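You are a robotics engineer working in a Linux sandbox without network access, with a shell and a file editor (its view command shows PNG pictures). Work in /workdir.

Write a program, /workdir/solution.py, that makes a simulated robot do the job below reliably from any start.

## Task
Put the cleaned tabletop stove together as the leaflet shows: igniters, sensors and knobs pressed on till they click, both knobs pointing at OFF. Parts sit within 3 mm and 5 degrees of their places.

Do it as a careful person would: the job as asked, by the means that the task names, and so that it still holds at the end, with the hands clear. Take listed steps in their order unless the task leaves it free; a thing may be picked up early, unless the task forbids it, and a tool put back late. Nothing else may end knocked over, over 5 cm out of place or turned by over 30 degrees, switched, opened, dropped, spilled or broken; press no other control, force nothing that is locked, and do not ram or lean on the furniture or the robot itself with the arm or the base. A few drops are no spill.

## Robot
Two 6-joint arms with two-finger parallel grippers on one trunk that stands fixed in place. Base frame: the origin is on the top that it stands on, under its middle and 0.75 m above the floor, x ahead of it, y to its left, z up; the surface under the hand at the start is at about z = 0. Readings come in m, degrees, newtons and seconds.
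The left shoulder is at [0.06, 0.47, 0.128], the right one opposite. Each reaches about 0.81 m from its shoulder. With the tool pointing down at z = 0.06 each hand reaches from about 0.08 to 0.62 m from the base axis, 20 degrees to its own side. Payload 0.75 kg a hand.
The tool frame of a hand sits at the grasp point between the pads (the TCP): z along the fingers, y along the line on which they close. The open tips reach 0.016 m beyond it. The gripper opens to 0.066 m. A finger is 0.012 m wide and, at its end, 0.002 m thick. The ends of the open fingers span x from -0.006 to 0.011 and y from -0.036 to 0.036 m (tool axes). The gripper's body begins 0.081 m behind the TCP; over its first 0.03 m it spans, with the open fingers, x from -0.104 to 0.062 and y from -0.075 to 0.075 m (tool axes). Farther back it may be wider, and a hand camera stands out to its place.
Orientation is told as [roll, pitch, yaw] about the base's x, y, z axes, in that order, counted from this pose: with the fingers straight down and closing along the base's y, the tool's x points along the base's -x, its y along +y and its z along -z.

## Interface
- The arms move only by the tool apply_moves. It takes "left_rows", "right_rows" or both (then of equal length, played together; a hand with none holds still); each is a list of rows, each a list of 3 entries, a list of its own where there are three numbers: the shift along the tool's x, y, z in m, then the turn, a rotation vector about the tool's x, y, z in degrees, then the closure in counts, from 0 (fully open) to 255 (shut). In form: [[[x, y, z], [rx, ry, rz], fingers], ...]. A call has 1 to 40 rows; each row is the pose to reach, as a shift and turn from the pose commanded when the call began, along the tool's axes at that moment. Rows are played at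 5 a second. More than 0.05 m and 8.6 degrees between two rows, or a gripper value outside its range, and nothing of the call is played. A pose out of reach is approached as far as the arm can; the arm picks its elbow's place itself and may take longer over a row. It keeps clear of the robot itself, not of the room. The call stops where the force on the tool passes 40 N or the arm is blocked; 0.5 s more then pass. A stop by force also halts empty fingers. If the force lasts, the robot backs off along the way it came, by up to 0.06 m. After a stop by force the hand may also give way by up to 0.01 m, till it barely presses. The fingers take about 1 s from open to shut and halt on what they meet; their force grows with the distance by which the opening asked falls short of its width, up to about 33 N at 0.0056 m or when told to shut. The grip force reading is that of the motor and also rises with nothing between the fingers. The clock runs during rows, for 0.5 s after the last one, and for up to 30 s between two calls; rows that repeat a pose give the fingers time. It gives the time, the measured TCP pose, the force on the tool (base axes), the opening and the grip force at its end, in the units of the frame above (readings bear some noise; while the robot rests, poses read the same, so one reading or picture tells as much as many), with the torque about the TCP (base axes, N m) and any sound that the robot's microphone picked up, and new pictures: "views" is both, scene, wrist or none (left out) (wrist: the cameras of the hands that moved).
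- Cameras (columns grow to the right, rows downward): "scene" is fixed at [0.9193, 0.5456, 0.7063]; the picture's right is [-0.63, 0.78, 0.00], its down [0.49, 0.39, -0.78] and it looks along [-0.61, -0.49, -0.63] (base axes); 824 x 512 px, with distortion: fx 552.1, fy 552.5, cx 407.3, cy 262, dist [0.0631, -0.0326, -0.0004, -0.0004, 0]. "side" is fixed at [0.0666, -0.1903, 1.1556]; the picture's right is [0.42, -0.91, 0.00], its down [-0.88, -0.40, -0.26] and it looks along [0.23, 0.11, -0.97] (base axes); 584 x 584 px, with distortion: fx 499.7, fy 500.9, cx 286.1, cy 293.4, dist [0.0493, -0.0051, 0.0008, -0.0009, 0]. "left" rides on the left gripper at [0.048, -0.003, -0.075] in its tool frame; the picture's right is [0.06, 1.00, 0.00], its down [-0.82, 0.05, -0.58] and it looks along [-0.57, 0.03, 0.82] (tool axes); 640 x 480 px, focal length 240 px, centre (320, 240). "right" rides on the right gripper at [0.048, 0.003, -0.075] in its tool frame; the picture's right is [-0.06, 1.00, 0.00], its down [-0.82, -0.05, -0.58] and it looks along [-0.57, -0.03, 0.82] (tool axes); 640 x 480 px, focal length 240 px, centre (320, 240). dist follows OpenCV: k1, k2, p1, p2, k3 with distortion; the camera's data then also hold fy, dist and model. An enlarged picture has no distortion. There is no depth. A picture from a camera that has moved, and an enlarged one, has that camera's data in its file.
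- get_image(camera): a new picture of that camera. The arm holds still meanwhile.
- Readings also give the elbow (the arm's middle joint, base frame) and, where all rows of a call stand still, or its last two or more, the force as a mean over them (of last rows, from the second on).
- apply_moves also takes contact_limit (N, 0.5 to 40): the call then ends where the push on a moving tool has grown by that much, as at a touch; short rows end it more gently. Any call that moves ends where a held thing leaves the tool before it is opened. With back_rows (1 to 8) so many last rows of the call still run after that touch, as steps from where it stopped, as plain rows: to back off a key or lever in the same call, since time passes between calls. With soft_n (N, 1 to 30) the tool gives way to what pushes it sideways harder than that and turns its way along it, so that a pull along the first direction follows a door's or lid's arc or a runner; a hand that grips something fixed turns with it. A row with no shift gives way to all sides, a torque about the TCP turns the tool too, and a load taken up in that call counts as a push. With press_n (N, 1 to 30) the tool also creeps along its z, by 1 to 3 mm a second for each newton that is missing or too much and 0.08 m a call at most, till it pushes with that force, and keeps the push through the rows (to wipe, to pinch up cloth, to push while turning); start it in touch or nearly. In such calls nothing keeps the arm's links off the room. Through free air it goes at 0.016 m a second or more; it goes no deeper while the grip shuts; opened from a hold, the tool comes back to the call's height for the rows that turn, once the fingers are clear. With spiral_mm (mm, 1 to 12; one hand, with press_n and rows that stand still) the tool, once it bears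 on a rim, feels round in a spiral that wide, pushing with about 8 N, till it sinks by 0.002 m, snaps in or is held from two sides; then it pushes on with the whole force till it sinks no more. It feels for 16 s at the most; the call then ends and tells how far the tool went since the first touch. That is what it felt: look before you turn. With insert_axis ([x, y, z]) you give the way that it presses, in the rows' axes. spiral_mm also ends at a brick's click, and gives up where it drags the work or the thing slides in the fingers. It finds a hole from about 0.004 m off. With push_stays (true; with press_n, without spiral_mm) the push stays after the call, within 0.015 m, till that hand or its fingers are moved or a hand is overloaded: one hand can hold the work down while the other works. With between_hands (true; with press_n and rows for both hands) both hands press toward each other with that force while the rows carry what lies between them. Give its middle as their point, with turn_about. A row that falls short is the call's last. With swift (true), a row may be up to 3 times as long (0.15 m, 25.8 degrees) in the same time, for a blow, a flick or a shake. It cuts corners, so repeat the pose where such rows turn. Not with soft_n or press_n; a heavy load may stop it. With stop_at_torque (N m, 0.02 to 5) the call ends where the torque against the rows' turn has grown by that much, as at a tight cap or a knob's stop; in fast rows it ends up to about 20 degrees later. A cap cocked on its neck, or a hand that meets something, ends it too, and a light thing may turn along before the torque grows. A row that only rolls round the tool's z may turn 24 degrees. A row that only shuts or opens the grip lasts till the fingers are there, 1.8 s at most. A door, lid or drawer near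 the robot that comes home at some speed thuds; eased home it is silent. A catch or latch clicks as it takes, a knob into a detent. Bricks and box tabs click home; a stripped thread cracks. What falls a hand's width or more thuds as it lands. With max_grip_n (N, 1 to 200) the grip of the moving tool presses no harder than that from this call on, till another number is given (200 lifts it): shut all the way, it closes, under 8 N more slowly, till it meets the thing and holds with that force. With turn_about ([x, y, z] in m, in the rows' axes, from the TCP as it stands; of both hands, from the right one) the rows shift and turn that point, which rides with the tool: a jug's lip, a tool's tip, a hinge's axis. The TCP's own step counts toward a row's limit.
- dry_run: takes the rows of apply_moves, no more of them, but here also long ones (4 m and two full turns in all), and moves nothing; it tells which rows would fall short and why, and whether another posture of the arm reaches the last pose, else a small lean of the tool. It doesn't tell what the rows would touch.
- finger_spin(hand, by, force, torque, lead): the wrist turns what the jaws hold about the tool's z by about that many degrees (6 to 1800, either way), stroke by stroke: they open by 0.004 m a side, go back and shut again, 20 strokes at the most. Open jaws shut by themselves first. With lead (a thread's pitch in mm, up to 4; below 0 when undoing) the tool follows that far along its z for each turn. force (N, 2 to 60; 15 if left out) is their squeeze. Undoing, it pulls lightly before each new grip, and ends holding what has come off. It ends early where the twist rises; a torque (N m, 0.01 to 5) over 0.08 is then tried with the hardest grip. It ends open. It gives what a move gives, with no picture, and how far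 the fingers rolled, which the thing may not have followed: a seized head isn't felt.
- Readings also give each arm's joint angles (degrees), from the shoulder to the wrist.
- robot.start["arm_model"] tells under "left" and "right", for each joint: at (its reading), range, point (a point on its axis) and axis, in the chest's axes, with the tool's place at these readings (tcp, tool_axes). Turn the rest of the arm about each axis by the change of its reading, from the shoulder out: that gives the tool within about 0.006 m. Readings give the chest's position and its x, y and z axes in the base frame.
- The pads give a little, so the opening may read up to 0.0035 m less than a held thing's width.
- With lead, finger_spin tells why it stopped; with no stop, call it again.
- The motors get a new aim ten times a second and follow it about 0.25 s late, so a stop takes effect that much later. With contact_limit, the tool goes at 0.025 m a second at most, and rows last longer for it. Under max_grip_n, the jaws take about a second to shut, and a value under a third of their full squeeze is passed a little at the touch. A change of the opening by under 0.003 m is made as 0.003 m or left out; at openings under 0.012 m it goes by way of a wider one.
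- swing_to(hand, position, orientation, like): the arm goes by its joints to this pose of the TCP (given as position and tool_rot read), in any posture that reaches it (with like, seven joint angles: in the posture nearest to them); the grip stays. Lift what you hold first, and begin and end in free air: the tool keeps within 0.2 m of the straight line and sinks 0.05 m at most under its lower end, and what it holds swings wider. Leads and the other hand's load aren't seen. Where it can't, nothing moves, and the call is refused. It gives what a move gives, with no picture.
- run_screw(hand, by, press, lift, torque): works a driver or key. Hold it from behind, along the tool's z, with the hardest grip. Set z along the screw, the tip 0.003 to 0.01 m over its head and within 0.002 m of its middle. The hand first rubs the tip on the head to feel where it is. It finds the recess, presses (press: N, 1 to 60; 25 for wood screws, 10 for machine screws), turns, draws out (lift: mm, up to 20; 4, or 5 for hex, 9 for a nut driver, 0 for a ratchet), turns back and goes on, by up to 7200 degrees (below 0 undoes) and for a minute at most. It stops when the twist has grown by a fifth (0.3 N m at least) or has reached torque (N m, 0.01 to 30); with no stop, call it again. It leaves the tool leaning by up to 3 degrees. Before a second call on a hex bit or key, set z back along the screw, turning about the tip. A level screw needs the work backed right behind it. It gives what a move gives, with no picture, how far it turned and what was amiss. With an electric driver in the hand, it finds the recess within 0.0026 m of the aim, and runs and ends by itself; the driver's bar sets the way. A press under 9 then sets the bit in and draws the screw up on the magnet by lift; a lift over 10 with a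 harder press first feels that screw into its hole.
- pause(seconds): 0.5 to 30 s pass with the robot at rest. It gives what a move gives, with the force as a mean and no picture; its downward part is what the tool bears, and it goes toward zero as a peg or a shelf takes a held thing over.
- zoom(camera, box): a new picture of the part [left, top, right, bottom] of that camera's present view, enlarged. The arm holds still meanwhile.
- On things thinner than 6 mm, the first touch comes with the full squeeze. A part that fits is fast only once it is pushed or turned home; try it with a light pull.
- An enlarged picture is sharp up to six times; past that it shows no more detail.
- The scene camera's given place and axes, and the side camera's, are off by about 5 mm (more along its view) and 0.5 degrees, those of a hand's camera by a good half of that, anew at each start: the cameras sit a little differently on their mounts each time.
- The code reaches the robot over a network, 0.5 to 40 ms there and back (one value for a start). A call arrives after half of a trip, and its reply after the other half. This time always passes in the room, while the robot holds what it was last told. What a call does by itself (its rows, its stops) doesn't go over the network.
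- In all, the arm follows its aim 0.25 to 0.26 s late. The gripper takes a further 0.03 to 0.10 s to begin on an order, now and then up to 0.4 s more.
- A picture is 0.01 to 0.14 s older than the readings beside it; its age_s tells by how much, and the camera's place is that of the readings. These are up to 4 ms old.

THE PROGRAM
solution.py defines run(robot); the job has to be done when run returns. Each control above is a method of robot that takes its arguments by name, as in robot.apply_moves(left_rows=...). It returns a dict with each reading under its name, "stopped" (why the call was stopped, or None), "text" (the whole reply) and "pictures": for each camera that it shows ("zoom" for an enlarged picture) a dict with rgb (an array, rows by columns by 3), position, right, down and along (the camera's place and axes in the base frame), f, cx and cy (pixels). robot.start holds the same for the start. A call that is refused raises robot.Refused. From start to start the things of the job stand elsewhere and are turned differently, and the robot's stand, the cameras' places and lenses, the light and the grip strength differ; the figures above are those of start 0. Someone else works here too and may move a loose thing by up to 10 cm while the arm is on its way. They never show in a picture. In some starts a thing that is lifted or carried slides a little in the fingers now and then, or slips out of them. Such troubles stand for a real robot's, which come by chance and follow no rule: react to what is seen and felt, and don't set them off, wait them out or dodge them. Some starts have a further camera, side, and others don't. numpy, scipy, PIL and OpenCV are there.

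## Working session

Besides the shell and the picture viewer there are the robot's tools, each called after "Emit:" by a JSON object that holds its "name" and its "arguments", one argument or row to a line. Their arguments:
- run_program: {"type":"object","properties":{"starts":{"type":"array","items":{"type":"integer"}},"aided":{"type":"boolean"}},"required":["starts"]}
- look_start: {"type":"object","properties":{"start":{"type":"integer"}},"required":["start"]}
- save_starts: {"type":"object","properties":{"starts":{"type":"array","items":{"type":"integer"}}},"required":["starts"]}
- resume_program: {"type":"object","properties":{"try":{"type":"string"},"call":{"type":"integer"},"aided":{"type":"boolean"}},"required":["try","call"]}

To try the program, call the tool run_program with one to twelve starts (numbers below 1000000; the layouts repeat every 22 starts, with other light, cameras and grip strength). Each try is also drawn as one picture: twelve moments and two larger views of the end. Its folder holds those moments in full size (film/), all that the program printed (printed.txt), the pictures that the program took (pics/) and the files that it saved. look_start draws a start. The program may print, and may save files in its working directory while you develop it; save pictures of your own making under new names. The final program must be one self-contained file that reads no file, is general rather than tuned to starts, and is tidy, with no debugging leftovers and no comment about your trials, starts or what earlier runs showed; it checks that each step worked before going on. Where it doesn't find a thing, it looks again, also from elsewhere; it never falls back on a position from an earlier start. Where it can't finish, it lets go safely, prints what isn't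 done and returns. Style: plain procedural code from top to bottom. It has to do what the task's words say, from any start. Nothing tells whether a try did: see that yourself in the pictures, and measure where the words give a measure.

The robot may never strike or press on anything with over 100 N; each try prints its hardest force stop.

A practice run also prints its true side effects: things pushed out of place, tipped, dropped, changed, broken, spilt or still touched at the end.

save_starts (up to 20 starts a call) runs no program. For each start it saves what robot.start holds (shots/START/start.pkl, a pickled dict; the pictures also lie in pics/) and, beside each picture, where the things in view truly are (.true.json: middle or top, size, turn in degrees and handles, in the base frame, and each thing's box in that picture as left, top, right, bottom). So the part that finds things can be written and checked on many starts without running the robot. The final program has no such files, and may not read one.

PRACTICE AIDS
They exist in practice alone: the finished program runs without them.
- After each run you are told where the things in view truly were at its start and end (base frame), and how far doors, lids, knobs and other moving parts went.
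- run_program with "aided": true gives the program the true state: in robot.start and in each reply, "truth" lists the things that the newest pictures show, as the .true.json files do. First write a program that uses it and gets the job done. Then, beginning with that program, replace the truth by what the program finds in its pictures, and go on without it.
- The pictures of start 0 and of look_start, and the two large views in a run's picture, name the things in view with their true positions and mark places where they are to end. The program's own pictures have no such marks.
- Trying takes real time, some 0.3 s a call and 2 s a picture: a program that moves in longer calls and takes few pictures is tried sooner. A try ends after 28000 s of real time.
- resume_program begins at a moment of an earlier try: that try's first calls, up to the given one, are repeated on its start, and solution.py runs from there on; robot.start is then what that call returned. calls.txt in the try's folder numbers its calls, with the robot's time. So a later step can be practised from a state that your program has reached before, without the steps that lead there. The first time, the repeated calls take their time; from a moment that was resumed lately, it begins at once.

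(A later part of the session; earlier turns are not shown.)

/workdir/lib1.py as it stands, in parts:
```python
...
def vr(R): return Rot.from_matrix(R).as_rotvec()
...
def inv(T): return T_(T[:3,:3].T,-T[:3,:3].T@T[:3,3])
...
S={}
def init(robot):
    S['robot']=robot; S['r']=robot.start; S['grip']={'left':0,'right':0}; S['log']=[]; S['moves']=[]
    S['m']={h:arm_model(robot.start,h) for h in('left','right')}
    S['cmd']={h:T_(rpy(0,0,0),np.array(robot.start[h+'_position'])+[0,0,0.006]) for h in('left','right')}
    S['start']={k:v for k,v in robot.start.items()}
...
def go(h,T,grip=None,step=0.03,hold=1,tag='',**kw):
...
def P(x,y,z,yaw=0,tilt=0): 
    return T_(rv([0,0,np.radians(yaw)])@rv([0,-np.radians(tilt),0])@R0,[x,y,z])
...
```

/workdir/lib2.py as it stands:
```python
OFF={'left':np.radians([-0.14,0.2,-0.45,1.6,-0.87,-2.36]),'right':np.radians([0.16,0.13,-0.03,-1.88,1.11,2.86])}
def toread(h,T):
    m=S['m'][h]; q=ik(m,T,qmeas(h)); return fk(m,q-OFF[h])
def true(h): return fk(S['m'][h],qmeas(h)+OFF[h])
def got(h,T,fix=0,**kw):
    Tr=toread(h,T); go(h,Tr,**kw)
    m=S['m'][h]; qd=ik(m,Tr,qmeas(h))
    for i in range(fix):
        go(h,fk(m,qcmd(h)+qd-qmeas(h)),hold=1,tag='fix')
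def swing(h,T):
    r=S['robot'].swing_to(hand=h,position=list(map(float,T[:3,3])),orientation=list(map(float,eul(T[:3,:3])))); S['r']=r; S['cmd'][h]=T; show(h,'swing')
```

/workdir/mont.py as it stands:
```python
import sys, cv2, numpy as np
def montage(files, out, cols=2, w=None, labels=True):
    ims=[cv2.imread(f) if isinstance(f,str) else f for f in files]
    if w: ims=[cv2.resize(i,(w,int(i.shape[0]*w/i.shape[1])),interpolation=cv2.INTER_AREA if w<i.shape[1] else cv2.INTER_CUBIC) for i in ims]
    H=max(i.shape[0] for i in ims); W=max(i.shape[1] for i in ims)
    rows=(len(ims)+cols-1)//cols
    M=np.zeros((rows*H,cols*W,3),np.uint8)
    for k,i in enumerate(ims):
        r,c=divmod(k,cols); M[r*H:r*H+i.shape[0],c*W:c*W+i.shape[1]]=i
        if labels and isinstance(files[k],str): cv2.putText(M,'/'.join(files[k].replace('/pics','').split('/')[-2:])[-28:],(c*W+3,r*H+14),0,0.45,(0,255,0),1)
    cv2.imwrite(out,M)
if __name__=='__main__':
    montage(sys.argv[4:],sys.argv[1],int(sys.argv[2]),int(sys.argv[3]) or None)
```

```bash
cd /workdir; cut -c1-260 runs/007_start0/printed.txt | sed -n 1,90p
```

```text
swing right t 1.2 p [0.3014, -0.3486, 0.246] q [ 26.7  -16.2  103.75   0.02  93.4   26.45] q-qc [ 0.13  0.9  -0.04 -0.    0.04 -0.07] F [2.2, 1.9, 1.3] T [-0.03, 0.07, -0.02] gap 0.0659 0.0 None
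swing left t 2.9 p [0.3007, 0.2992, 0.2147] q [ 35.4  -11.14 104.88   0.01  87.65  35.25] q-qc [ 0.06  1.14 -0.1  -0.02  0.33 -0.05] F [2.4, -1.7, 1.9] T [0.08, 0.05, 0.0] gap 0.0659 0.1 None
 right t 6.6 p [0.2548, -0.1208, 0.2507] q [ 43.94 -16.28 119.81  55.02  45.29 -76.1 ] q-qc [-0.37 -0.02  0.5  -0.58 -0.05  0.32] F [-0.3, -1.4, 1.1] T [-0.04, -0.03, -0.02] gap 0.0659 0.1 None
base left t 8.1 p [0.2442, 0.393, 0.172] q [ 24.02 -28.21 127.62  -1.28  82.67  16.23] q-qc [0.08 0.63 0.15 0.31 0.13 0.13] F [2.7, -1.3, 1.5] T [0.01, 0.13, 0.01] gap 0.0659 0.1 None
 left t 9.7 p [0.2449, 0.394, 0.0723] q [ 23.77 -20.71 142.47  -1.59  59.71  15.83] q-qc [-0.16 -0.01 -0.43  0.    0.74 -0.27] F [-0.2, -0.8, 1.2] T [0.05, 0.1, -0.02] gap 0.0659 0.1 None
fix left t 10.6 p [0.2442, 0.3941, 0.0685] q [ 23.97 -20.47 143.13  -1.77  58.65  16.25] q-qc [-0.13  0.22 -0.2  -0.18  0.42 -0.13] F [0.2, -0.3, 1.2] T [0.04, 0.09, 0.02] gap 0.0659 0.1 None
 left t 12.2 p [0.2433, 0.3941, 0.0322] q [ 23.86 -14.88 147.08  -1.72  49.14  16.14] q-qc [-0.08 -0.05  0.14 -0.13  0.09  0.04] F [0.3, -0.2, 1.5] T [0.06, 0.13, -0.01] gap 0.0659 0.1 None
fix left t 13.1 p [0.2436, 0.3936, 0.032] q [ 23.88 -14.83 147.09  -1.63  48.97  16.21] q-qc [-0.13 -0.05  0.28 -0.17  0.    0.15] F [0.1, 0.5, 1.6] T [0.08, 0.06, 0.0] gap 0.0659 0.1 None
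shut left t 15.0 p [0.2435, 0.3937, 0.0319] q [ 23.75 -14.8  147.08  -1.47  49.    15.77] q-qc [-0.26 -0.01  0.27 -0.02  0.04 -0.28] F [0.6, -1.2, 3.8] T [0.06, 0.05, -0.02] gap 0.0547 33.2 None
 left t 17.4 p [0.244, 0.3943, 0.1672] q [ 23.96 -28.05 128.45  -1.55  81.86  16.33] q-qc [ 0.02  0.79  0.98  0.04 -0.67  0.22] F [0.1, -1.0, -2.2] T [-0.05, -0.12, -0.01] gap 0.0547 33.1 None
 left t 21.2 p [0.2565, 0.0249, 0.2598] q [ 66.7   33.99  33.3   -1.3  114.82  68.64] q-qc [-0.14  0.6   0.27  0.25  0.11 -0.39] F [-1.4, 6.2, -3.7] T [-0.15, -0.02, 0.0] gap 0.0547 33.1 None
 left t 24.9 p [0.253, 0.0207, 0.2569] q [ 67.34  35.03  32.06  -1.54 115.33 -20.24] q-qc [-0.12  0.58  0.91  0.08 -0.24  0.13] F [-0.1, 1.1, -0.7] T [-0.1, -0.03, 0.0] gap 0.0547 32.0 None
 left t 27.5 p [0.2504, 0.0326, 0.243] q [ 57.81   0.67  95.91  27.84  50.55 -42.2 ] q-qc [-0.01  1.56  0.37 -0.35  0.21  0.  ] F [2.1, -2.2, -0.4] T [0.1, 0.04, -0.05] gap 0.0547 32.7 None
 left t 29.8 p [0.2433, 0.037, 0.2492] q [  51.72   -4.01  122.37  106.32   40.52 -119.05] q-qc [ 0.17  0.1   0.19 -0.52 -0.7   0.2 ] F [-0.3, -0.7, 1.9] T [0.11, 0.0, 0.1] gap 0.0547 32.7 None
 left t 33.4 p [0.2552, 0.1043, 0.2577] q [ 62.71  13.04  67.31  -1.63 101.68  20.04] q-qc [-0.11  0.2   1.3  -0.04 -0.64  0.04] F [-1.0, 2.6, -3.0] T [-0.12, -0.03, -0.01] gap 0.0547 32.5 None
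 left t 36.3 p [0.2446, 0.391, 0.1729] q [ 24.91 -27.82 127.19  -1.7   82.98  17.17] q-qc [ 0.97  1.02 -0.28 -0.11  0.44  1.06] F [2.3, -1.4, 0.5] T [0.03, 0.16, 0.01] gap 0.0547 32.3 None
 left t 38.1 p [0.2423, 0.3945, 0.0512] q [ 23.93 -18.22 145.3   -1.68  54.39  16.27] q-qc [ 0.   -0.39  0.15 -0.09  0.54  0.17] F [-0.4, 0.0, 1.0] T [0.06, 0.07, 0.0] gap 0.0547 32.7 None
fix left t 39.0 p [0.2432, 0.3937, 0.0485] q [ 23.98 -17.41 145.26  -1.62  53.81  16.3 ] q-qc [ 0.05  0.04  0.26 -0.13  0.51  0.37] F [-0.2, 0.5, 0.7] T [0.07, 0.08, -0.01] gap 0.0547 32.4 None
 left t 40.6 p [0.2441, 0.3929, 0.0324] q [ 23.98 -14.69 146.86  -1.59  49.15  16.27] q-qc [ 0.05  0.14 -0.09  0.    0.1   0.17] F [-0.7, -0.7, 1.4] T [0.08, 0.1, 0.01] gap 0.0547 32.7 None
fix left t 41.5 p [0.244, 0.393, 0.0322] q [ 23.97 -14.68 146.9   -1.59  49.1   16.17] q-qc [ 0.08  0.29 -0.13 -0.    0.15  0.24] F [0.0, -0.6, 4.9] T [0.06, 0.1, -0.01] gap 0.0547 32.1 None
 left t 44.1 p [0.2439, 0.3928, 0.0322] q [ 24.03 -14.69 146.9   -1.59  49.1   16.04] q-qc [ 0.15  0.28 -0.13 -0.    0.15  0.11] F [0.0, 0.2, -0.1] T [0.04, -0.03, -0.06] gap 0.0659 0.0 None
 left t 46.4 p [0.2421, 0.3965, 0.1686] q [ 23.4  -28.62 128.57  -1.35  82.34  15.63] q-qc [-0.54  0.22  1.1   0.24 -0.2  -0.48] F [-0.8, 0.6, -1.8] T [-0.02, -0.09, -0.01] gap 0.0659 0.1 None
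ring left t 48.7 p [0.336, 0.4014, 0.171] q [ 15.18 -11.63 113.83  -1.75  79.81 -42.42] q-qc [ 0.08  0.11  0.75 -0.12  0.    0.29] F [-3.3, 0.8, -1.1] T [-0.07, -0.07, 0.02] gap 0.0659 0.0 None
 left t 50.3 p [0.3367, 0.4009, 0.0618] q [ 15.07  -3.01 127.4   -1.75  57.45 -42.8 ] q-qc [-0.04  0.17  0.02 -0.11  0.51 -0.11] F [0.4, -1.0, 1.7] T [0.03, 0.08, 0.0] gap 0.0659 0.0 None
fix left t 51.2 p [0.3384, 0.4007, 0.0608] q [ 15.03  -2.85 127.44  -1.78  56.83 -42.82] q-qc [-0.11  0.48  0.09 -0.25  0.39 -0.24] F [-0.9, 0.3, 0.3] T [0.08, 0.04, -0.04] gap 0.0659 0.0 None
 left t 52.8 p [0.3376, 0.3998, 0.0224] q [ 15.14   2.22 130.52  -1.78  48.83 -42.41] q-qc [ 0.03  0.46  0.04 -0.13 -0.09  0.27] F [-0.1, 0.0, 1.4] T [0.06, 0.12, 0.01] gap 0.0659 0.0 None
fix left t 53.7 p [0.3373, 0.3993, 0.0223] q [ 15.25   2.21 130.56  -1.78  48.8  -42.4 ] q-qc [ 0.18  0.91  0.12 -0.27 -0.2   0.56] F [0.7, -0.7, -0.6] T [-0.01, 0.07, 0.0] gap 0.0659 0.0 None
shut left t 55.7 p [0.3371, 0.3989, 0.022] q [ 15.3    2.19 130.65  -1.69  48.64 -42.51] q-qc [ 0.22  0.9   0.21 -0.18 -0.36  0.44] F [2.8, -0.6, 1.9] T [0.11, 0.13, 0.01] gap 0.0547 32.9 None
 left t 58.0 p [0.3363, 0.4017, 0.1653] q [ 15.05 -10.75 114.09  -1.66  79.57 -42.83] q-qc [-0.06  0.99  1.01 -0.03 -0.23 -0.12] F [1.0, -0.7, -3.0] T [-0.07, -0.1, 0.05] gap 0.0547 32.9 None
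 left t 62.0 p [0.2563, 0.0249, 0.2615] q [ 66.85  34.8   31.51  -1.66 116.11  68.92] q-qc [ 0.01  1.41 -1.52 -0.11  1.4  -0.11] F [-1.8, 6.1, -3.8] T [-0.11, -0.03, -0.06] gap 0.0547 32.8 None
 left t 65.8 p [0.2539, 0.0209, 0.2578] q [ 67.28  35.23  31.5   -1.65 115.64 -20.47] q-qc [-0.18  0.79  0.36 -0.03  0.07 -0.09] F [-0.5, 0.6, -1.5] T [0.01, 0.03, 0.03] gap 0.0547 32.7 None
 left t 68.3 p [0.2491, 0.0313, 0.243] q [ 58.04   0.9   95.56  27.66  50.85 -42.08] q-qc [ 0.22  1.79  0.01 -0.54  0.5   0.13] F [2.0, -3.5, 1.1] T [0.11, 0.03, -0.04] gap 0.0547 32.8 None
 left t 70.7 p [0.242, 0.0371, 0.2488] q [  51.72   -3.96  122.56  106.65   40.96 -119.36] q-qc [ 0.18  0.16  0.38 -0.19 -0.26 -0.11] F [0.9, 0.3, 0.6] T [0.06, -0.05, 0.04] gap 0.0547 33.2 None
 left t 74.2 p [0.2532, 0.1051, 0.2586] q [ 62.84  12.76  67.54  -1.49 101.79  20.19] q-qc [ 0.02 -0.08  1.52  0.1  -0.52  0.2 ] F [-1.5, 4.4, -4.2] T [-0.1, -0.02, 0.02] gap 0.0547 32.8 None
 left t 77.2 p [0.3402, 0.3985, 0.171] q [ 15.51 -10.63 112.84  -1.73  79.96 -42.1 ] q-qc [ 0.4   1.1  -0.24 -0.1   0.15  0.61] F [2.0, -0.5, 0.1] T [0.01, 0.12, 0.01] gap 0.0547 32.7 None
 left t 78.9 p [0.3379, 0.3989, 0.0418] q [ 15.3   -0.39 128.98  -1.67  52.98 -42.33] q-qc [ 0.19  0.31 -0.15 -0.02  0.25  0.36] F [-0.6, -0.8, 0.7] T [0.03, 0.11, 0.04] gap 0.0547 32.5 None
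fix left t 79.9 p [0.3377, 0.3991, 0.0414] q [ 15.32  -0.34 129.02  -1.77  52.96 -42.64] q-qc [ 0.4   0.68 -0.25 -0.15  0.48  0.42] F [0.9, -0.4, -0.4] T [0.03, 0.12, 0.05] gap 0.0547 32.7 None
 left t 81.4 p [0.3363, 0.3995, 0.0239] q [ 15.33   1.69 130.82  -1.88  48.84 -42.56] q-qc [ 0.22 -0.07  0.34 -0.24 -0.08  0.12] F [0.9, 0.9, 0.5] T [0.0, 0.11, 0.03] gap 0.0547 33.4 None
fix left t 82.3 p [0.3358, 0.3998, 0.0226] q [ 15.14   1.91 130.87  -1.59  48.78 -42.63] q-qc [ 0.25  0.08  0.73 -0.19 -0.22  0.17] F [-2.1, -0.1, 0.1] T [0.02, -0.09, -0.01] gap 0.0547 32.6 None
 left t 84.1 p [0.3356, 0.4001, 0.0226] q [ 15.     2.02 130.73  -1.41  49.08 -43.1 ] q-qc [ 0.1   0.2   0.59 -0.    0.09 -0.3 ] F [-1.7, 1.0, -0.5] T [0.0, -0.12, -0.01] gap 0.0655 0.0 None
 left t 86.4 p [0.3369, 0.4008, 0.1662] q [ 15.05 -10.59 113.76  -1.45  79.81 -42.98] q-qc [-0.06  1.14  0.68  0.18  0.01 -0.27] F [0.9, -0.2, -1.9] T [-0.06, -0.08, -0.03] gap 0.0655 0.1 None
cap left t 88.9 p [0.3225, 0.4848, 0.169] q [ -1.98 -15.53 117.97  -1.64  79.71  -0.13] q-qc [ 0.    1.07  0.26 -0.04 -0.36 -0.32] F [3.0, -0.1, 0.7] T [-0.04, -0.01, 0.0] gap 0.0655 0.0 None
 left t 90.5 p [0.3204, 0.4825, 0.0586] q [ -1.65  -7.22 132.91  -1.7   55.66   0.67] q-qc [ 0.33  0.09  0.14 -0.1  -0.05  0.47] F [0.6, 0.9, 1.6] T [-0.04, 0.14, -0.01] gap 0.0655 0.1 None
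fix left t 91.4 p [0.3201, 0.4823, 0.0576] q [ -1.61  -7.02 132.93  -1.7   55.64   0.71] q-qc [ 0.71  0.39  0.29 -0.2  -0.11  0.99] F [-1.3, -0.1, 0.1] T [-0.03, -0.07, 0.01] gap 0.0655 0.1 None
 left t 93.0 p [0.3206, 0.4829, 0.0226] q [ -1.96  -2.03 135.88  -1.52  47.5    0.22] q-qc [ 0.03 -0.1  -0.08  0.09  0.36  0.03] F [0.2, 0.4, 2.1] T [0.04, 0.11, -0.01] gap 0.0655 0.1 None
fix left t 93.9 p [0.3205, 0.4829, 0.0212] q [ -1.96  -1.83 136.    -1.53  47.17   0.24] q-qc [ 0.05  0.01 -0.05  0.16  0.39  0.07] F [0.4, -1.4, 1.9] T [0.03, 0.11, -0.04] gap 0.0655 0.1 None
shut left t 95.9 p [0.3203, 0.4833, 0.0208] q [ -2.05  -1.85 136.13  -1.53  46.96   0.15] q-qc [-0.04 -0.02  0.09  0.16  0.18 -0.01] F [-0.6, -0.4, 6.9] T [0.07, 0.15, 0.0] gap 0.0551 33.1 None
 left t 98.2 p [0.3182, 0.484, 0.1628] q [ -1.92 -15.68 119.33  -1.53  79.1    0.13] q-qc [ 0.06  0.92  1.63  0.07 -0.97 -0.06] F [1.2, 0.9, -2.9] T [0.0, -0.07, 0.05] gap 0.0551 32.8 None
 left t 102.6 p [0.2569, 0.026, 0.2606] q [ 66.74  33.89  33.33  -1.68 114.98  68.83] q-qc [-0.09  0.49  0.3  -0.12  0.27 -0.19] F [-2.0, 6.3, -4.6] T [-0.13, 0.0, -0.03] gap 0.0551 33.2 None
 left t 106.3 p [0.253, 0.022, 0.2569] q [ 67.35  34.2   33.55  -1.7  114.51 -20.39] q-qc [-0.11 -0.25  2.4  -0.08 -1.07 -0.01] F [-3.1, 5.9, -3.7] T [-0.13, -0.06, 0.02] gap 0.0551 33.1 None
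 left t 108.9 p [0.2487, 0.0323, 0.2424] q [ 57.9    0.79  95.81  28.02  50.95 -42.39] q-qc [ 0.08  1.68  0.26 -0.17  0.6  -0.19] F [1.7, -2.8, 1.0] T [0.09, 0.01, -0.07] gap 0.0551 32.9 None
 left t 111.3 p [0.2426, 0.0372, 0.2472] q [  51.63   -3.79  122.57  106.52   40.99 -119.34] q-qc [ 0.09  0.32  0.39 -0.32 -0.23 -0.1 ] F [0.4, 0.4, -0.3] T [0.01, 0.0, -0.1] gap 0.0551 32.9 None
 left t 114.8 p [0.2534, 0.1042, 0.2576] q [ 62.85  12.81  67.65  -1.44 101.49  19.92] q-qc [ 0.03 -0.03  1.63  0.15 -0.82 -0.08] F [-3.0, 3.5, -3.9] T [-0.17, -0.02, 0.0] gap 0.0551 32.9 None
 left t 118.4 p [0.3202, 0.4816, 0.1748] q [ -1.39 -16.49 117.7   -1.51  80.55   0.52] q-qc [ 0.6   0.11 -0.01  0.09  0.49  0.33] F [1.1, -0.7, 0.8] T [-0.03, 0.14, -0.01] gap 0.0551 32.9 None
 left t 120.1 p [0.3198, 0.4831, 0.039] q [ -1.86  -4.65 134.77  -1.69  51.22   0.36] q-qc [ 0.13 -0.02  0.2  -0.09 -0.01  0.17] F [0.8, -1.2, 0.6] T [0.0, 0.12, -0.02] gap 0.0551 32.9 None
fix left t 121.1 p [0.3192, 0.4833, 0.0383] q [ -1.9   -4.59 134.88  -1.69  51.15   0.32] q-qc [ 0.21  0.02  0.51 -0.17 -0.08  0.29] F [-0.2, 0.2, 0.3] T [-0.01, 0.08, -0.01] gap 0.0551 32.9 None
 left t 122.6 p [0.3205, 0.4834, 0.021] q [ -2.    -1.91 136.15  -1.66  46.9    0.4 ] q-qc [-0.01  0.03  0.19 -0.06 -0.23  0.2 ] F [-2.3, -0.6, 10.9] T [0.09, 0.02, 0.02] gap 0.0551 33.0 None
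fix left t 123.5 p [0.3206, 0.4834, 0.021] q [ -1.99  -1.89 136.13  -1.66  46.91   0.4 ] q-qc [-0.02  0.07  0.35 -0.12 -0.46  0.41] F [-0.3, 0.2, 8.8] T [0.06, -0.02, 0.04] gap 0.0551 32.4 None
 left t 126.1 p [0.3205, 0.4833, 0.021] q [ -1.97  -1.91 136.15  -1.66  46.91   0.42] q-qc [ 0.    0.05  0.37 -0.12 -0.47  0.43] F [0.3, 0.2, -0.3] T [-0.02, -0.02, 0.01] gap 0.0659 0.1 None
 left t 128.4 p [0.3197, 0.4853, 0.165] q [ -2.18 -15.69 118.9   -1.55  79.23  -0.24] q-qc [-0.2   0.91  1.19  0.05 -0.84 -0.43] F [1.3, 0.7, -1.3] T [-0.02, -0.07, -0.01] gap 0.0659 0.2 None
bezel left t 132.0 p [0.1474, 0.1236, 0.1742] q [76.7   2.01 98.   -1.48 82.38  8.45] q-qc [-4.63 -7.69 10.32  0.11 -1.42  4.95] F [-0.8, 1.2, 0.1] T [0.04, 0.04, 0.03] gap 0.0601 0.0 None
 left t 133.5 p [0.1478, 0.121, 0.0581] q [ 76.65   9.59 111.81  -1.54  60.03   7.88] q-qc [-4.67 -6.81 10.06  0.06 -2.98  4.38] F [0.5, -0.1, 1.5] T [0.12, 0.01, -0.04] gap 0.0601 0.1 None
fix left t 134.2 p [0.1479, 0.1211, 0.0564] q [ 76.61   9.92 111.73  -1.5   60.08   7.82] q-qc [ -9.38 -13.3   20.04   0.16  -5.92   8.7 ] F [-0.4, 1.2, 1.2] T [0.08, 0.05, -0.01] gap 0.0601 0.1 None
 left t 136.4 p [0.1613, 0.1687, 0.0165] q [ 72.26   8.69 123.06  -1.63  51.2   11.83] q-qc [ -9.07 -11.38  18.67  -0.03  -5.51   8.33] F [-0.1, -3.5, -0.1] T [0.12, 0.06, 0.02] gap 0.0601 0.2 None
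fix left t 137.3 p [0.1445, 0.1321, 0.0165] q [ 76.67  12.51 117.28  -1.5   51.77   9.75] q-qc [-13.72 -18.95  31.57   0.07 -10.45  14.58] F [-0.2, 3.0, 1.4] T [-0.06, 0.0, 0.0] gap 0.0601 0.0 None
shut left t 139.7 p [0.1447, 0.1307, 0.0162] q [ 76.63  12.8  116.91  -1.36  51.93   9.52] q-qc [-13.76 -18.66  31.2    0.21 -10.29  14.35] F [-0.4, 2.7, 0.9] T [-0.1, -0.05, 0.01] gap 0.0 25.5 None
 left t 142.5 p [0.1664, 0.2265, 0.1746] q [ 67.4  -13.87 115.38  -1.27  82.58  17.09] q-qc [-13.93 -23.56  27.7    0.33  -1.21  13.59] F [0.3, -1.0, -2.4] T [-0.11, -0.08, -0.02] gap 0.0 25.2 None
 left t 146.0 p [0.3032, 0.2429, 0.2688] q [ 44.12  -2.73  85.54  -1.75 100.13  73.84] q-qc [-22.71 -36.13  52.51  -0.2  -14.58   4.81] F [-2.0, 2.7, -1.7] T [-0.04, -0.08, -0.02] gap 0.0 25.4 None
 left t 149.8 p [0.3041, 0.2375, 0.2686] q [ 44.62  -1.71  84.4   -1.68 100.54 -14.71] q-qc [-22.84 -36.15  53.25  -0.06 -15.03   5.66] F [-0.2, 0.5, 0.0] T [0.02, 0.05, -0.01] gap 0.0 25.6 None
 left t 152.3 p [0.2959, 0.2465, 0.2604] q [ 31.39 -29.17 120.69  24.72  54.53 -37.92] q-qc [-26.43 -28.28  25.14  -3.47   4.18   4.28] F [2.5, -1.3, 1.1] T [0.07, 0.07, -0.07] gap 0.0 25.4 None
 left t 154.7 p [0.2886, 0.2483, 0.2586] q [  18.09  -36.77  146.89   92.89   44.52 -104.85] q-qc [-33.46 -32.65  24.71 -13.96   3.3   14.4 ] F [-0.9, -0.7, 1.4] T [0.09, 0.01, 0.1] gap 0.0 25.8 None
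 left t 158.3 p [0.2686, 0.3107, 0.2697] q [ 38.93 -16.01  99.08  -2.01  99.83  23.74] q-qc [-23.89 -28.85  33.07  -0.43  -2.48   3.75] F [-1.6, 1.2, -1.7] T [-0.03, -0.07, 0.02] gap 0.0 25.6 None
 left t 160.2 p [0.169, 0.2279, 0.182] q [ 66.81 -14.79 114.77  -1.34  83.19  17.12] q-qc [-14.51 -24.49  27.1    0.26  -0.6   13.62] F [0.4, -0.6, 1.7] T [0.12, 0.01, -0.04] gap 0.0 25.8 None
 left t 162.0 p [0.1667, 0.2286, 0.0455] q [ 67.09  -3.98 132.43  -1.44  54.34  17.07] q-qc [-14.24 -22.23  29.18   0.16  -5.33  13.57] F [-0.2, -0.7, 1.7] T [0.09, 0.13, -0.02] gap 0.0 25.9 None
fix left t 163.3 p [0.1402, 0.148, 0.0163] q [ 76.79  10.7  120.12  -1.55  51.91  11.5 ] q-qc [-18.77 -29.78  46.06   0.21 -13.09  21.57] F [-1.4, 4.0, 2.3] T [0.07, 0.04, 0.04] gap 0.0 25.2 None
 left t 170.7 p [0.1529, 0.2979, 0.0469] q [ 62.51 -16.16 144.63  -0.95  55.29  23.68] q-qc [-18.81 -36.23  40.25   0.65  -1.42  20.18] F [1.6, -2.1, -1.2] T [-0.1, -0.02, 0.0] gap 0.0 25.7 None
fix left t 172.0 p [0.1459, 0.2545, 0.0163] q [ 69.18  -4.23 140.32  -1.34  47.77  21.71] q-qc [-30.95 -60.53  76.18   0.9  -10.36  38.39] F [1.4, 1.0, 2.2] T [0.01, 0.02, 0.0] gap 0.0 0.0 stopped in row 4 (left hand): the force on the tool passed its limit at
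 left t 174.1 p [0.1449, 0.2552, 0.0165] q [ 69.19  -4.48 140.55  -1.08  47.71  21.64] q-qc [-30.95 -60.78  76.42   1.16 -10.41  38.32] F [-0.9, 0.8, 0.9] T [0.13, 0.02, -0.02] gap 0.0608 0.1 None
 left t 178.4 p [0.0806, 0.4353, 0.3077] q [ 56.99 -52.18 112.78   0.67 125.34  48.85] q-qc [-24.34 -61.87  25.11   2.27  41.55  45.35] F [-0.6, 0.2, -2.2] T [-0.09, -0.04, -0.04] gap 0.0608 0.0 None
sensor left t 179.8 p [0.154, 0.4739, 0.307] q [  4.95 -43.86 110.28  -3.88 118.42 -15.1 ] q-qc [-69.96 -68.24  44.43  -2.27  27.49  -2.19] F [-1.8, -0.4, -1.4] T [-0.02, 0.12, -0.02] gap 0.0259 0.0 None
 left t 181.3 p [0.1493, 0.4772, 0.1964] q [  3.95 -50.92 134.85  -3.86 100.27 -15.46] q-qc [-70.96 -79.28  53.71  -2.25  28.6   -2.55] F [0.2, -0.2, 1.4] T [0.02, 0.14, 0.0] gap 0.0259 0.1 None
fix left t 182.6 p [0.1037, 0.4279, 0.1357] q [ 45.1  -57.89 148.52  -0.28  94.26  18.17] q-qc [-100.78 -165.57  121.15 -180.92  137.34  208.53] F [1.2, -0.3, 1.7] T [0.08, 0.04, 0.01] gap 0.0259 0.0 None
Traceback (most recent call last):
  File "solution.py", line 95, in run
    tipto(h,x,y,z+.002,yaw,step=.01,fix=1); snap(h,[200,60,440,240],nm+'_down')
    ~~~~~^^^^^^^^^^^^^^^^^^^^^^^^^^^^^^^^^
```

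View /workdir/runs/007_start0/film.png

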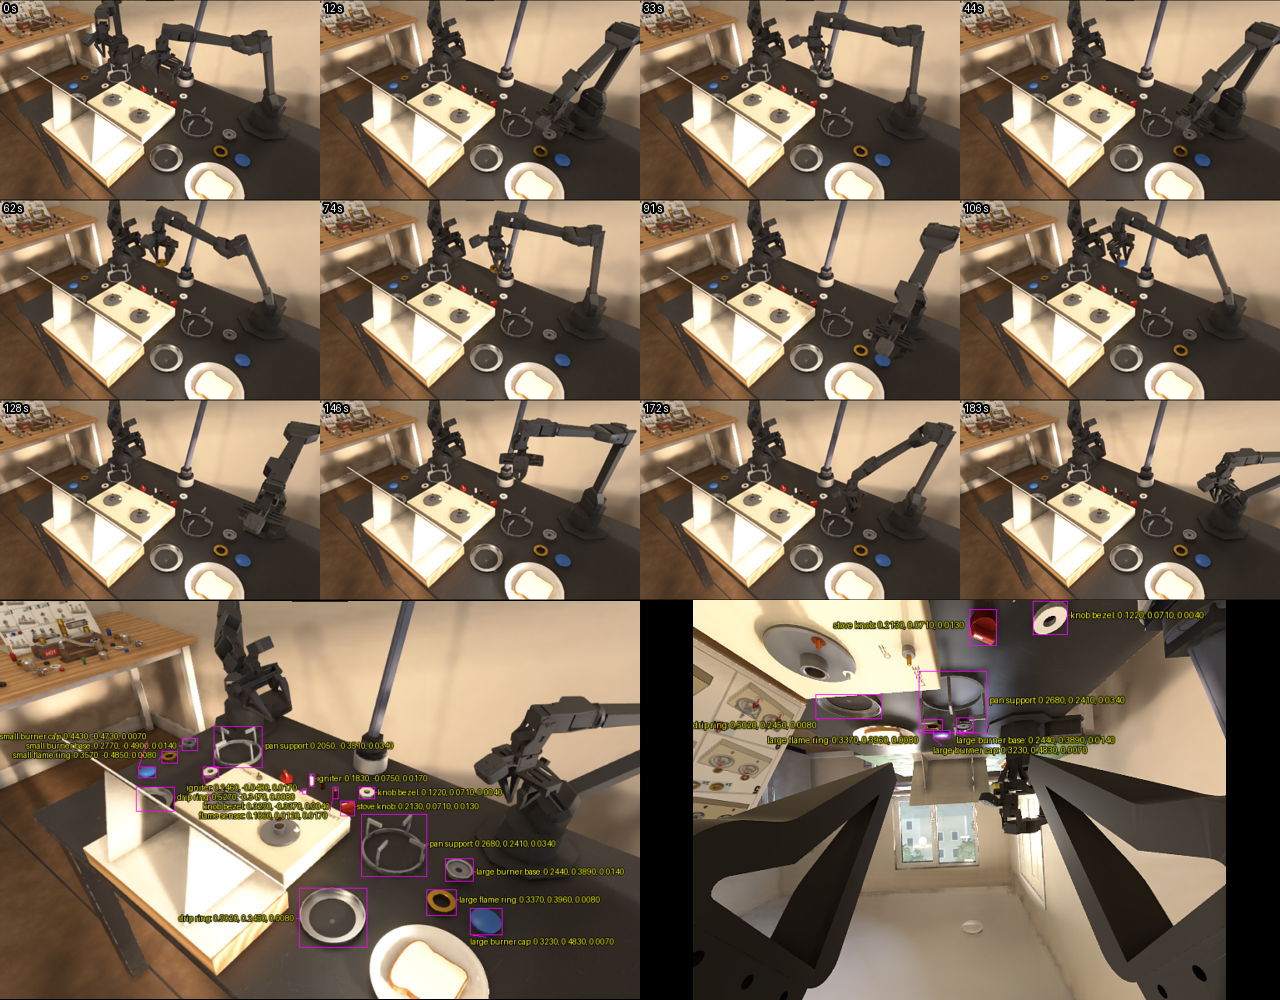

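```bash
cd /workdir; sed -n 80,92p runs/007_start0/calls.txt | cut -c1-400; ls runs/007_start0; ls runs/007_start0/pics | grep png | tr '\n' ' '; cd runs/007_start0/pics; f=$(ls *zoom.png | head -27); python3 ../../../mont.py /workdir/tmp/a.png 5 400 $(ls *zoom.png | awk 'NR%9==1||NR%9==4||NR%9==5||NR%9==7||NR%9==8' | head -15)
```

```text
80 118.4 s apply_moves
81 118.4 s zoom
82 120.1 s apply_moves
83 121.1 s apply_moves
84 122.6 s apply_moves
85 123.5 s apply_moves
86 126.1 s apply_moves
87 128.4 s apply_moves
88 132.0 s apply_moves
89 133.5 s apply_moves
90 134.2 s apply_moves
91 134.3 s zoom
92 136.4 s apply_moves
calls.txt
film
film.png
pics
printed.txt
solution.py
000_left.png 000_right.png 000_scene.png 000_side.png 008_zoom.png 012_zoom.png 014_zoom.png 017_zoom.png 019_zoom.png 022_zoom.png 024_zoom.png 026_zoom.png 030_zoom.png 043_zoom.png 046_zoom.png 049_zoom.png 051_zoom.png 054_zoom.png 056_zoom.png 059_zoom.png 061_zoom.png 065_zoom.png 078_zoom.png 081_zoom.png 083_zoom.png 086_zoom.png 088_zoom.png 091_zoom.png 093_zoom.png 095_zoom.png 099_zoom.png 111_zoom.png 115_zoom.png 117_zoom.png 119_zoom.png 122_zoom.png 124_zoom.png 126_zoom.png 129_zoom.png 132_zoom.png 145_zoom.png 
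```

View /workdir/tmp/a.png

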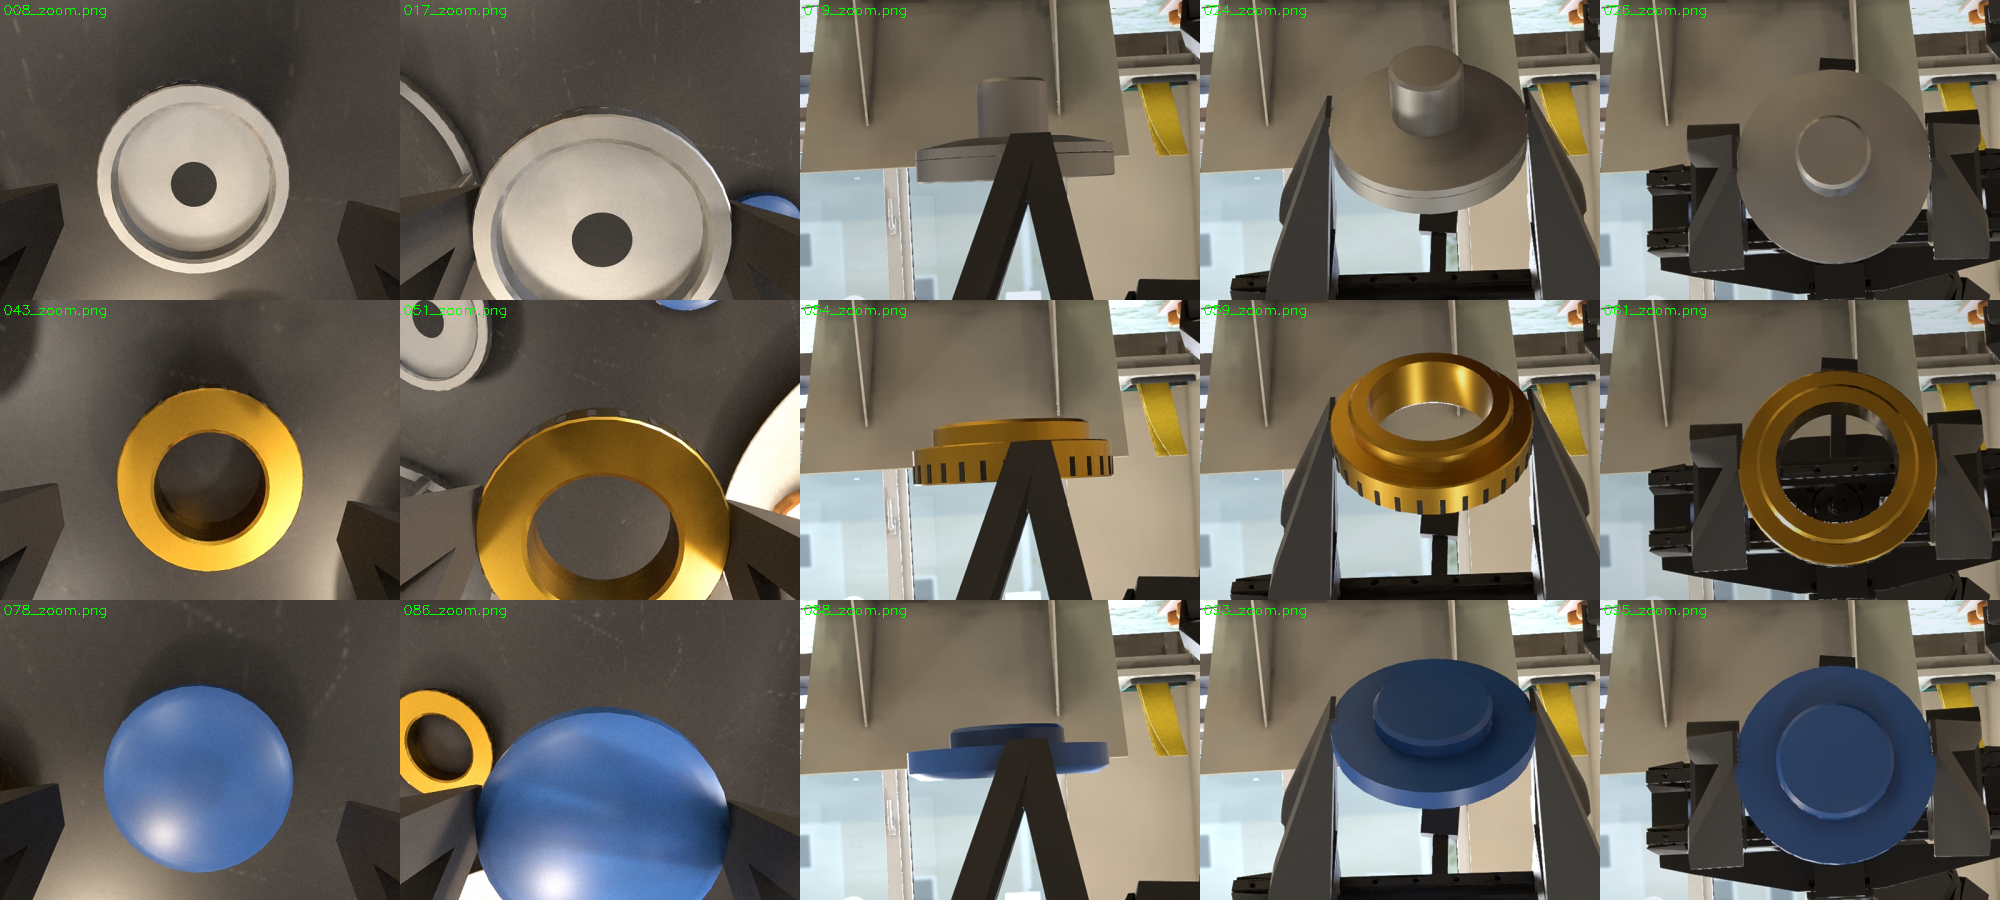

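```bash
cd /workdir; cat > exp.py <<'EOF'
def rowsto(h,Ts):
    C=S['cmd'][h]; out=[]
    for T in Ts:
        D=inv(C)@T; out.append([list(map(float,D[:3,3])),list(map(float,np.degrees(vr(D[:3,:3])))),0])
    return out
def run(robot):
    init(robot)
    swing('right',P(.3,-.4,.25)); swing('left',P(.25,.1,.15))
    for yaw in (0,-40,-80,-120,40):
        for z in (.02,.15):
            Ts=[P(x,.07,z,yaw) for x in np.arange(.22,.05,-.01)]
            r=robot.dry_run(left_rows=rowsto('left',[P(.25,.07,.15,yaw)]+Ts)); print(yaw,z,{k:v for k,v in r.items() if k not in('pictures','truth')})
    r=go('left',P(.122,.071,.15,-80)); print(r['text'])
    swing('left',P(.25,.1,.15))
    r=go('left',P(.55,.0,.25,0)); print(r['text'])
    swing('left',P(.3,.1,.15))
    r=go('left',P(.36,.1,.05,0),step=.01,contact_limit=5); print(r['text'])
    print({k:v for k,v in r.items() if k not in('pictures','truth','text')})
EOF
cat lib1.py lib2.py exp.py > solution.py
```

```text
(no output)
```

Emit:
{"name": "run_program", "arguments": {
  "starts": [0],
  "aided": true
}}

```text
start 0: the program ran to its end; ended at 15 s after 17 calls; force stops 0; side effects: gs case is still touched; picture: runs/008_start0/film.png
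truly, at the start (base frame, m): drip ring middle [0.502, 0.245, 0.008], turned -85.0 degrees; large burner base middle [0.244, 0.388, 0.014], turned -118.0 degrees; large flame ring middle [0.341, 0.398, 0.008], turned -87.0 degrees; large burner cap middle [0.323, 0.48, 0.007], turned -78.0 degrees; pan support middle [0.268, 0.241, 0.034], turned -89.0 degrees; knob bezel middle [0.122, 0.071, 0.004], turned -58.0 degrees; drip ring middle [0.527, -0.347, 0.008], turned -93.0 degrees; small burner base middle [0.277, -0.49, 0.014], turned -106.0 degrees; small flame ring middle [0.357, -0.485, 0.008], turned -74.0 degrees; small burner cap middle [0.443, -0.473, 0.007], turned -85.0 degrees; pan support middle [0.205, -0.351, 0.034], turned -95.0 degrees; knob bezel middle [0.325, -0.337, 0.004], turned -101.0 degrees; igniter middle [0.183, -0.075, 0.017], turned -176.0 degrees; flame sensor middle [0.186, 0.012, 0.017], turned -143.0 degrees; stove knob middle [0.213, 0.071, 0.013], turned -121.0 degrees; igniter middle [0.246, -0.048, 0.017], turned -175.0 degrees
truly, at the end (base frame, m): drip ring middle [0.502, 0.245, 0.008], turned -85.0 degrees; large burner base middle [0.244, 0.388, 0.014], turned -118.0 degrees; large flame ring middle [0.341, 0.398, 0.008], turned -87.0 degrees; large burner cap middle [0.323, 0.48, 0.007], turned -78.0 degrees; pan support middle [0.268, 0.241, 0.034], turned -89.0 degrees; knob bezel middle [0.122, 0.071, 0.004], turned -58.0 degrees; drip ring middle [0.527, -0.347, 0.008], turned -93.0 degrees; small burner base middle [0.277, -0.49, 0.014], turned -106.0 degrees; small flame ring middle [0.357, -0.485, 0.008], turned -74.0 degrees; small burner cap middle [0.443, -0.473, 0.007], turned -85.0 degrees; pan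 support middle [0.205, -0.351, 0.034], turned -95.0 degrees; knob bezel middle [0.325, -0.337, 0.004], turned -101.0 degrees; igniter middle [0.183, -0.075, 0.017], turned -176.0 degrees; flame sensor middle [0.186, 0.012, 0.017], turned -143.0 degrees; stove knob middle [0.213, 0.071, 0.013], turned -121.0 degrees; igniter middle [0.246, -0.048, 0.017], turned -175.0 degrees
] F [3.0, -4.7, 1.1] T [0.06, 0.06, -0.01] gap 0.0659 0.1 None
 left t 15.1 p [0.3419, 0.1009, 0.0732] q [52.57 25.77 83.6   0.22 71.43 52.35] q-qc [ 1.59 -3.31  0.83  0.18  3.24  1.43] F [-1.3, 0.4, 0.0] T [-0.14, -0.04, -0.02] gap 0.0659 0.0 stopped in row 10 (left hand): the force on the tool changed by as much as was asked; the commanded pose now lies on the row's line, as far along as the tool got
clock: 15.1
left_position: [0.3419, 0.1009, 0.0732]
left_tool_rot: [0.5, 0.6, -0.1]
left_contact_force: [-1.3, 0.4, 0.0]
left_torque: [-0.14, -0.04, -0.02]
left_finger_gap: 0.0659
left_gripper_force: 0.0
left_joint angles: [52.5, 25.8, 0.0, 83.6, 0.2, 71.4, 52.3]
left_elbow: [0.1722, 0.3241, 0.372]
right_position: [0.3005, -0.3997, 0.246]
right_tool_rot: [-0.3, 0.8, 0.2]
right_contact_force: [0.2, -0.2, 1.4]
right_torque: [0.0, 0.03, 0.01]
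right_finger_gap: 0.0659
right_gripper_force: 0.1
right_joint angles: [16.3, -19.9, 0.0, 107.0, 0.0, 93.8, 16.1]
right_elbow: [0.016, -0.4831, 0.4299]
left joints allow a turn about the tool's z of: [220.0, -120.0]
chest position: [0.0002, 0.0001, 0.1281]
chest axes: [[1.0, 0.0, 0.0], [0.0, 1.0, 0.0], [0.0, 0.0, 1.0]]
stopped in row 10 (left hand): the force on the tool changed by as much as was asked; the commanded pose now lies on the row's line, as far along as the tool got
{'stopped': "stopped in row 10 (left hand): the force on the tool changed by as much as was asked; the commanded pose now lies on the row's line, as far along as the tool got", 'clock': 15.1, 'left_position': [0.3419, 0.1009, 0.0732], 'left_tool_rot': [0.5, 0.6, -0.1], 'left_contact_force': [-1.3, 0.4, 0.0], 'left_torque': [-0.14, -0.04, -0.02], 'left_finger_gap': 0.0659, 'left_gripper_force': 0.0, 'left_joint angles': [52.5, 25.8, 0.0, 83.6, 0.2, 71.4, 52.3], 'left_elbow': [0.1722, 0.3241, 0.372], 'right_position': [0.3005, -0.3997, 0.246], 'right_tool_rot': [-0.3, 0.8, 0.2], 'right_contact_force': [0.2, -0.2, 1.4], 'right_torque': [0.0, 0.03, 0.01], 'right_finger_gap': 0.0659, 'right_gripper_force': 0.1, 'right_joint angles': [16.3, -19.9, 0.0, 107.0, 0.0, 93.8, 16.1], 'right_elbow': [0.016, -0.4831, 0.4299], "left joints allow a turn about the tool's z of": [220.0, -120.0], 'chest position': [0.0002, 0.0001, 0.1281], 'chest axes': [[1.0, 0.0, 0.0], [0.0, 1.0, 0.0], [0.0, 0.0, 1.0]], 'stopped in row 10 (left hand)': "the force on the tool changed by as much as was asked; the commanded pose now lies on the row's line, as far along as the tool got"}
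```

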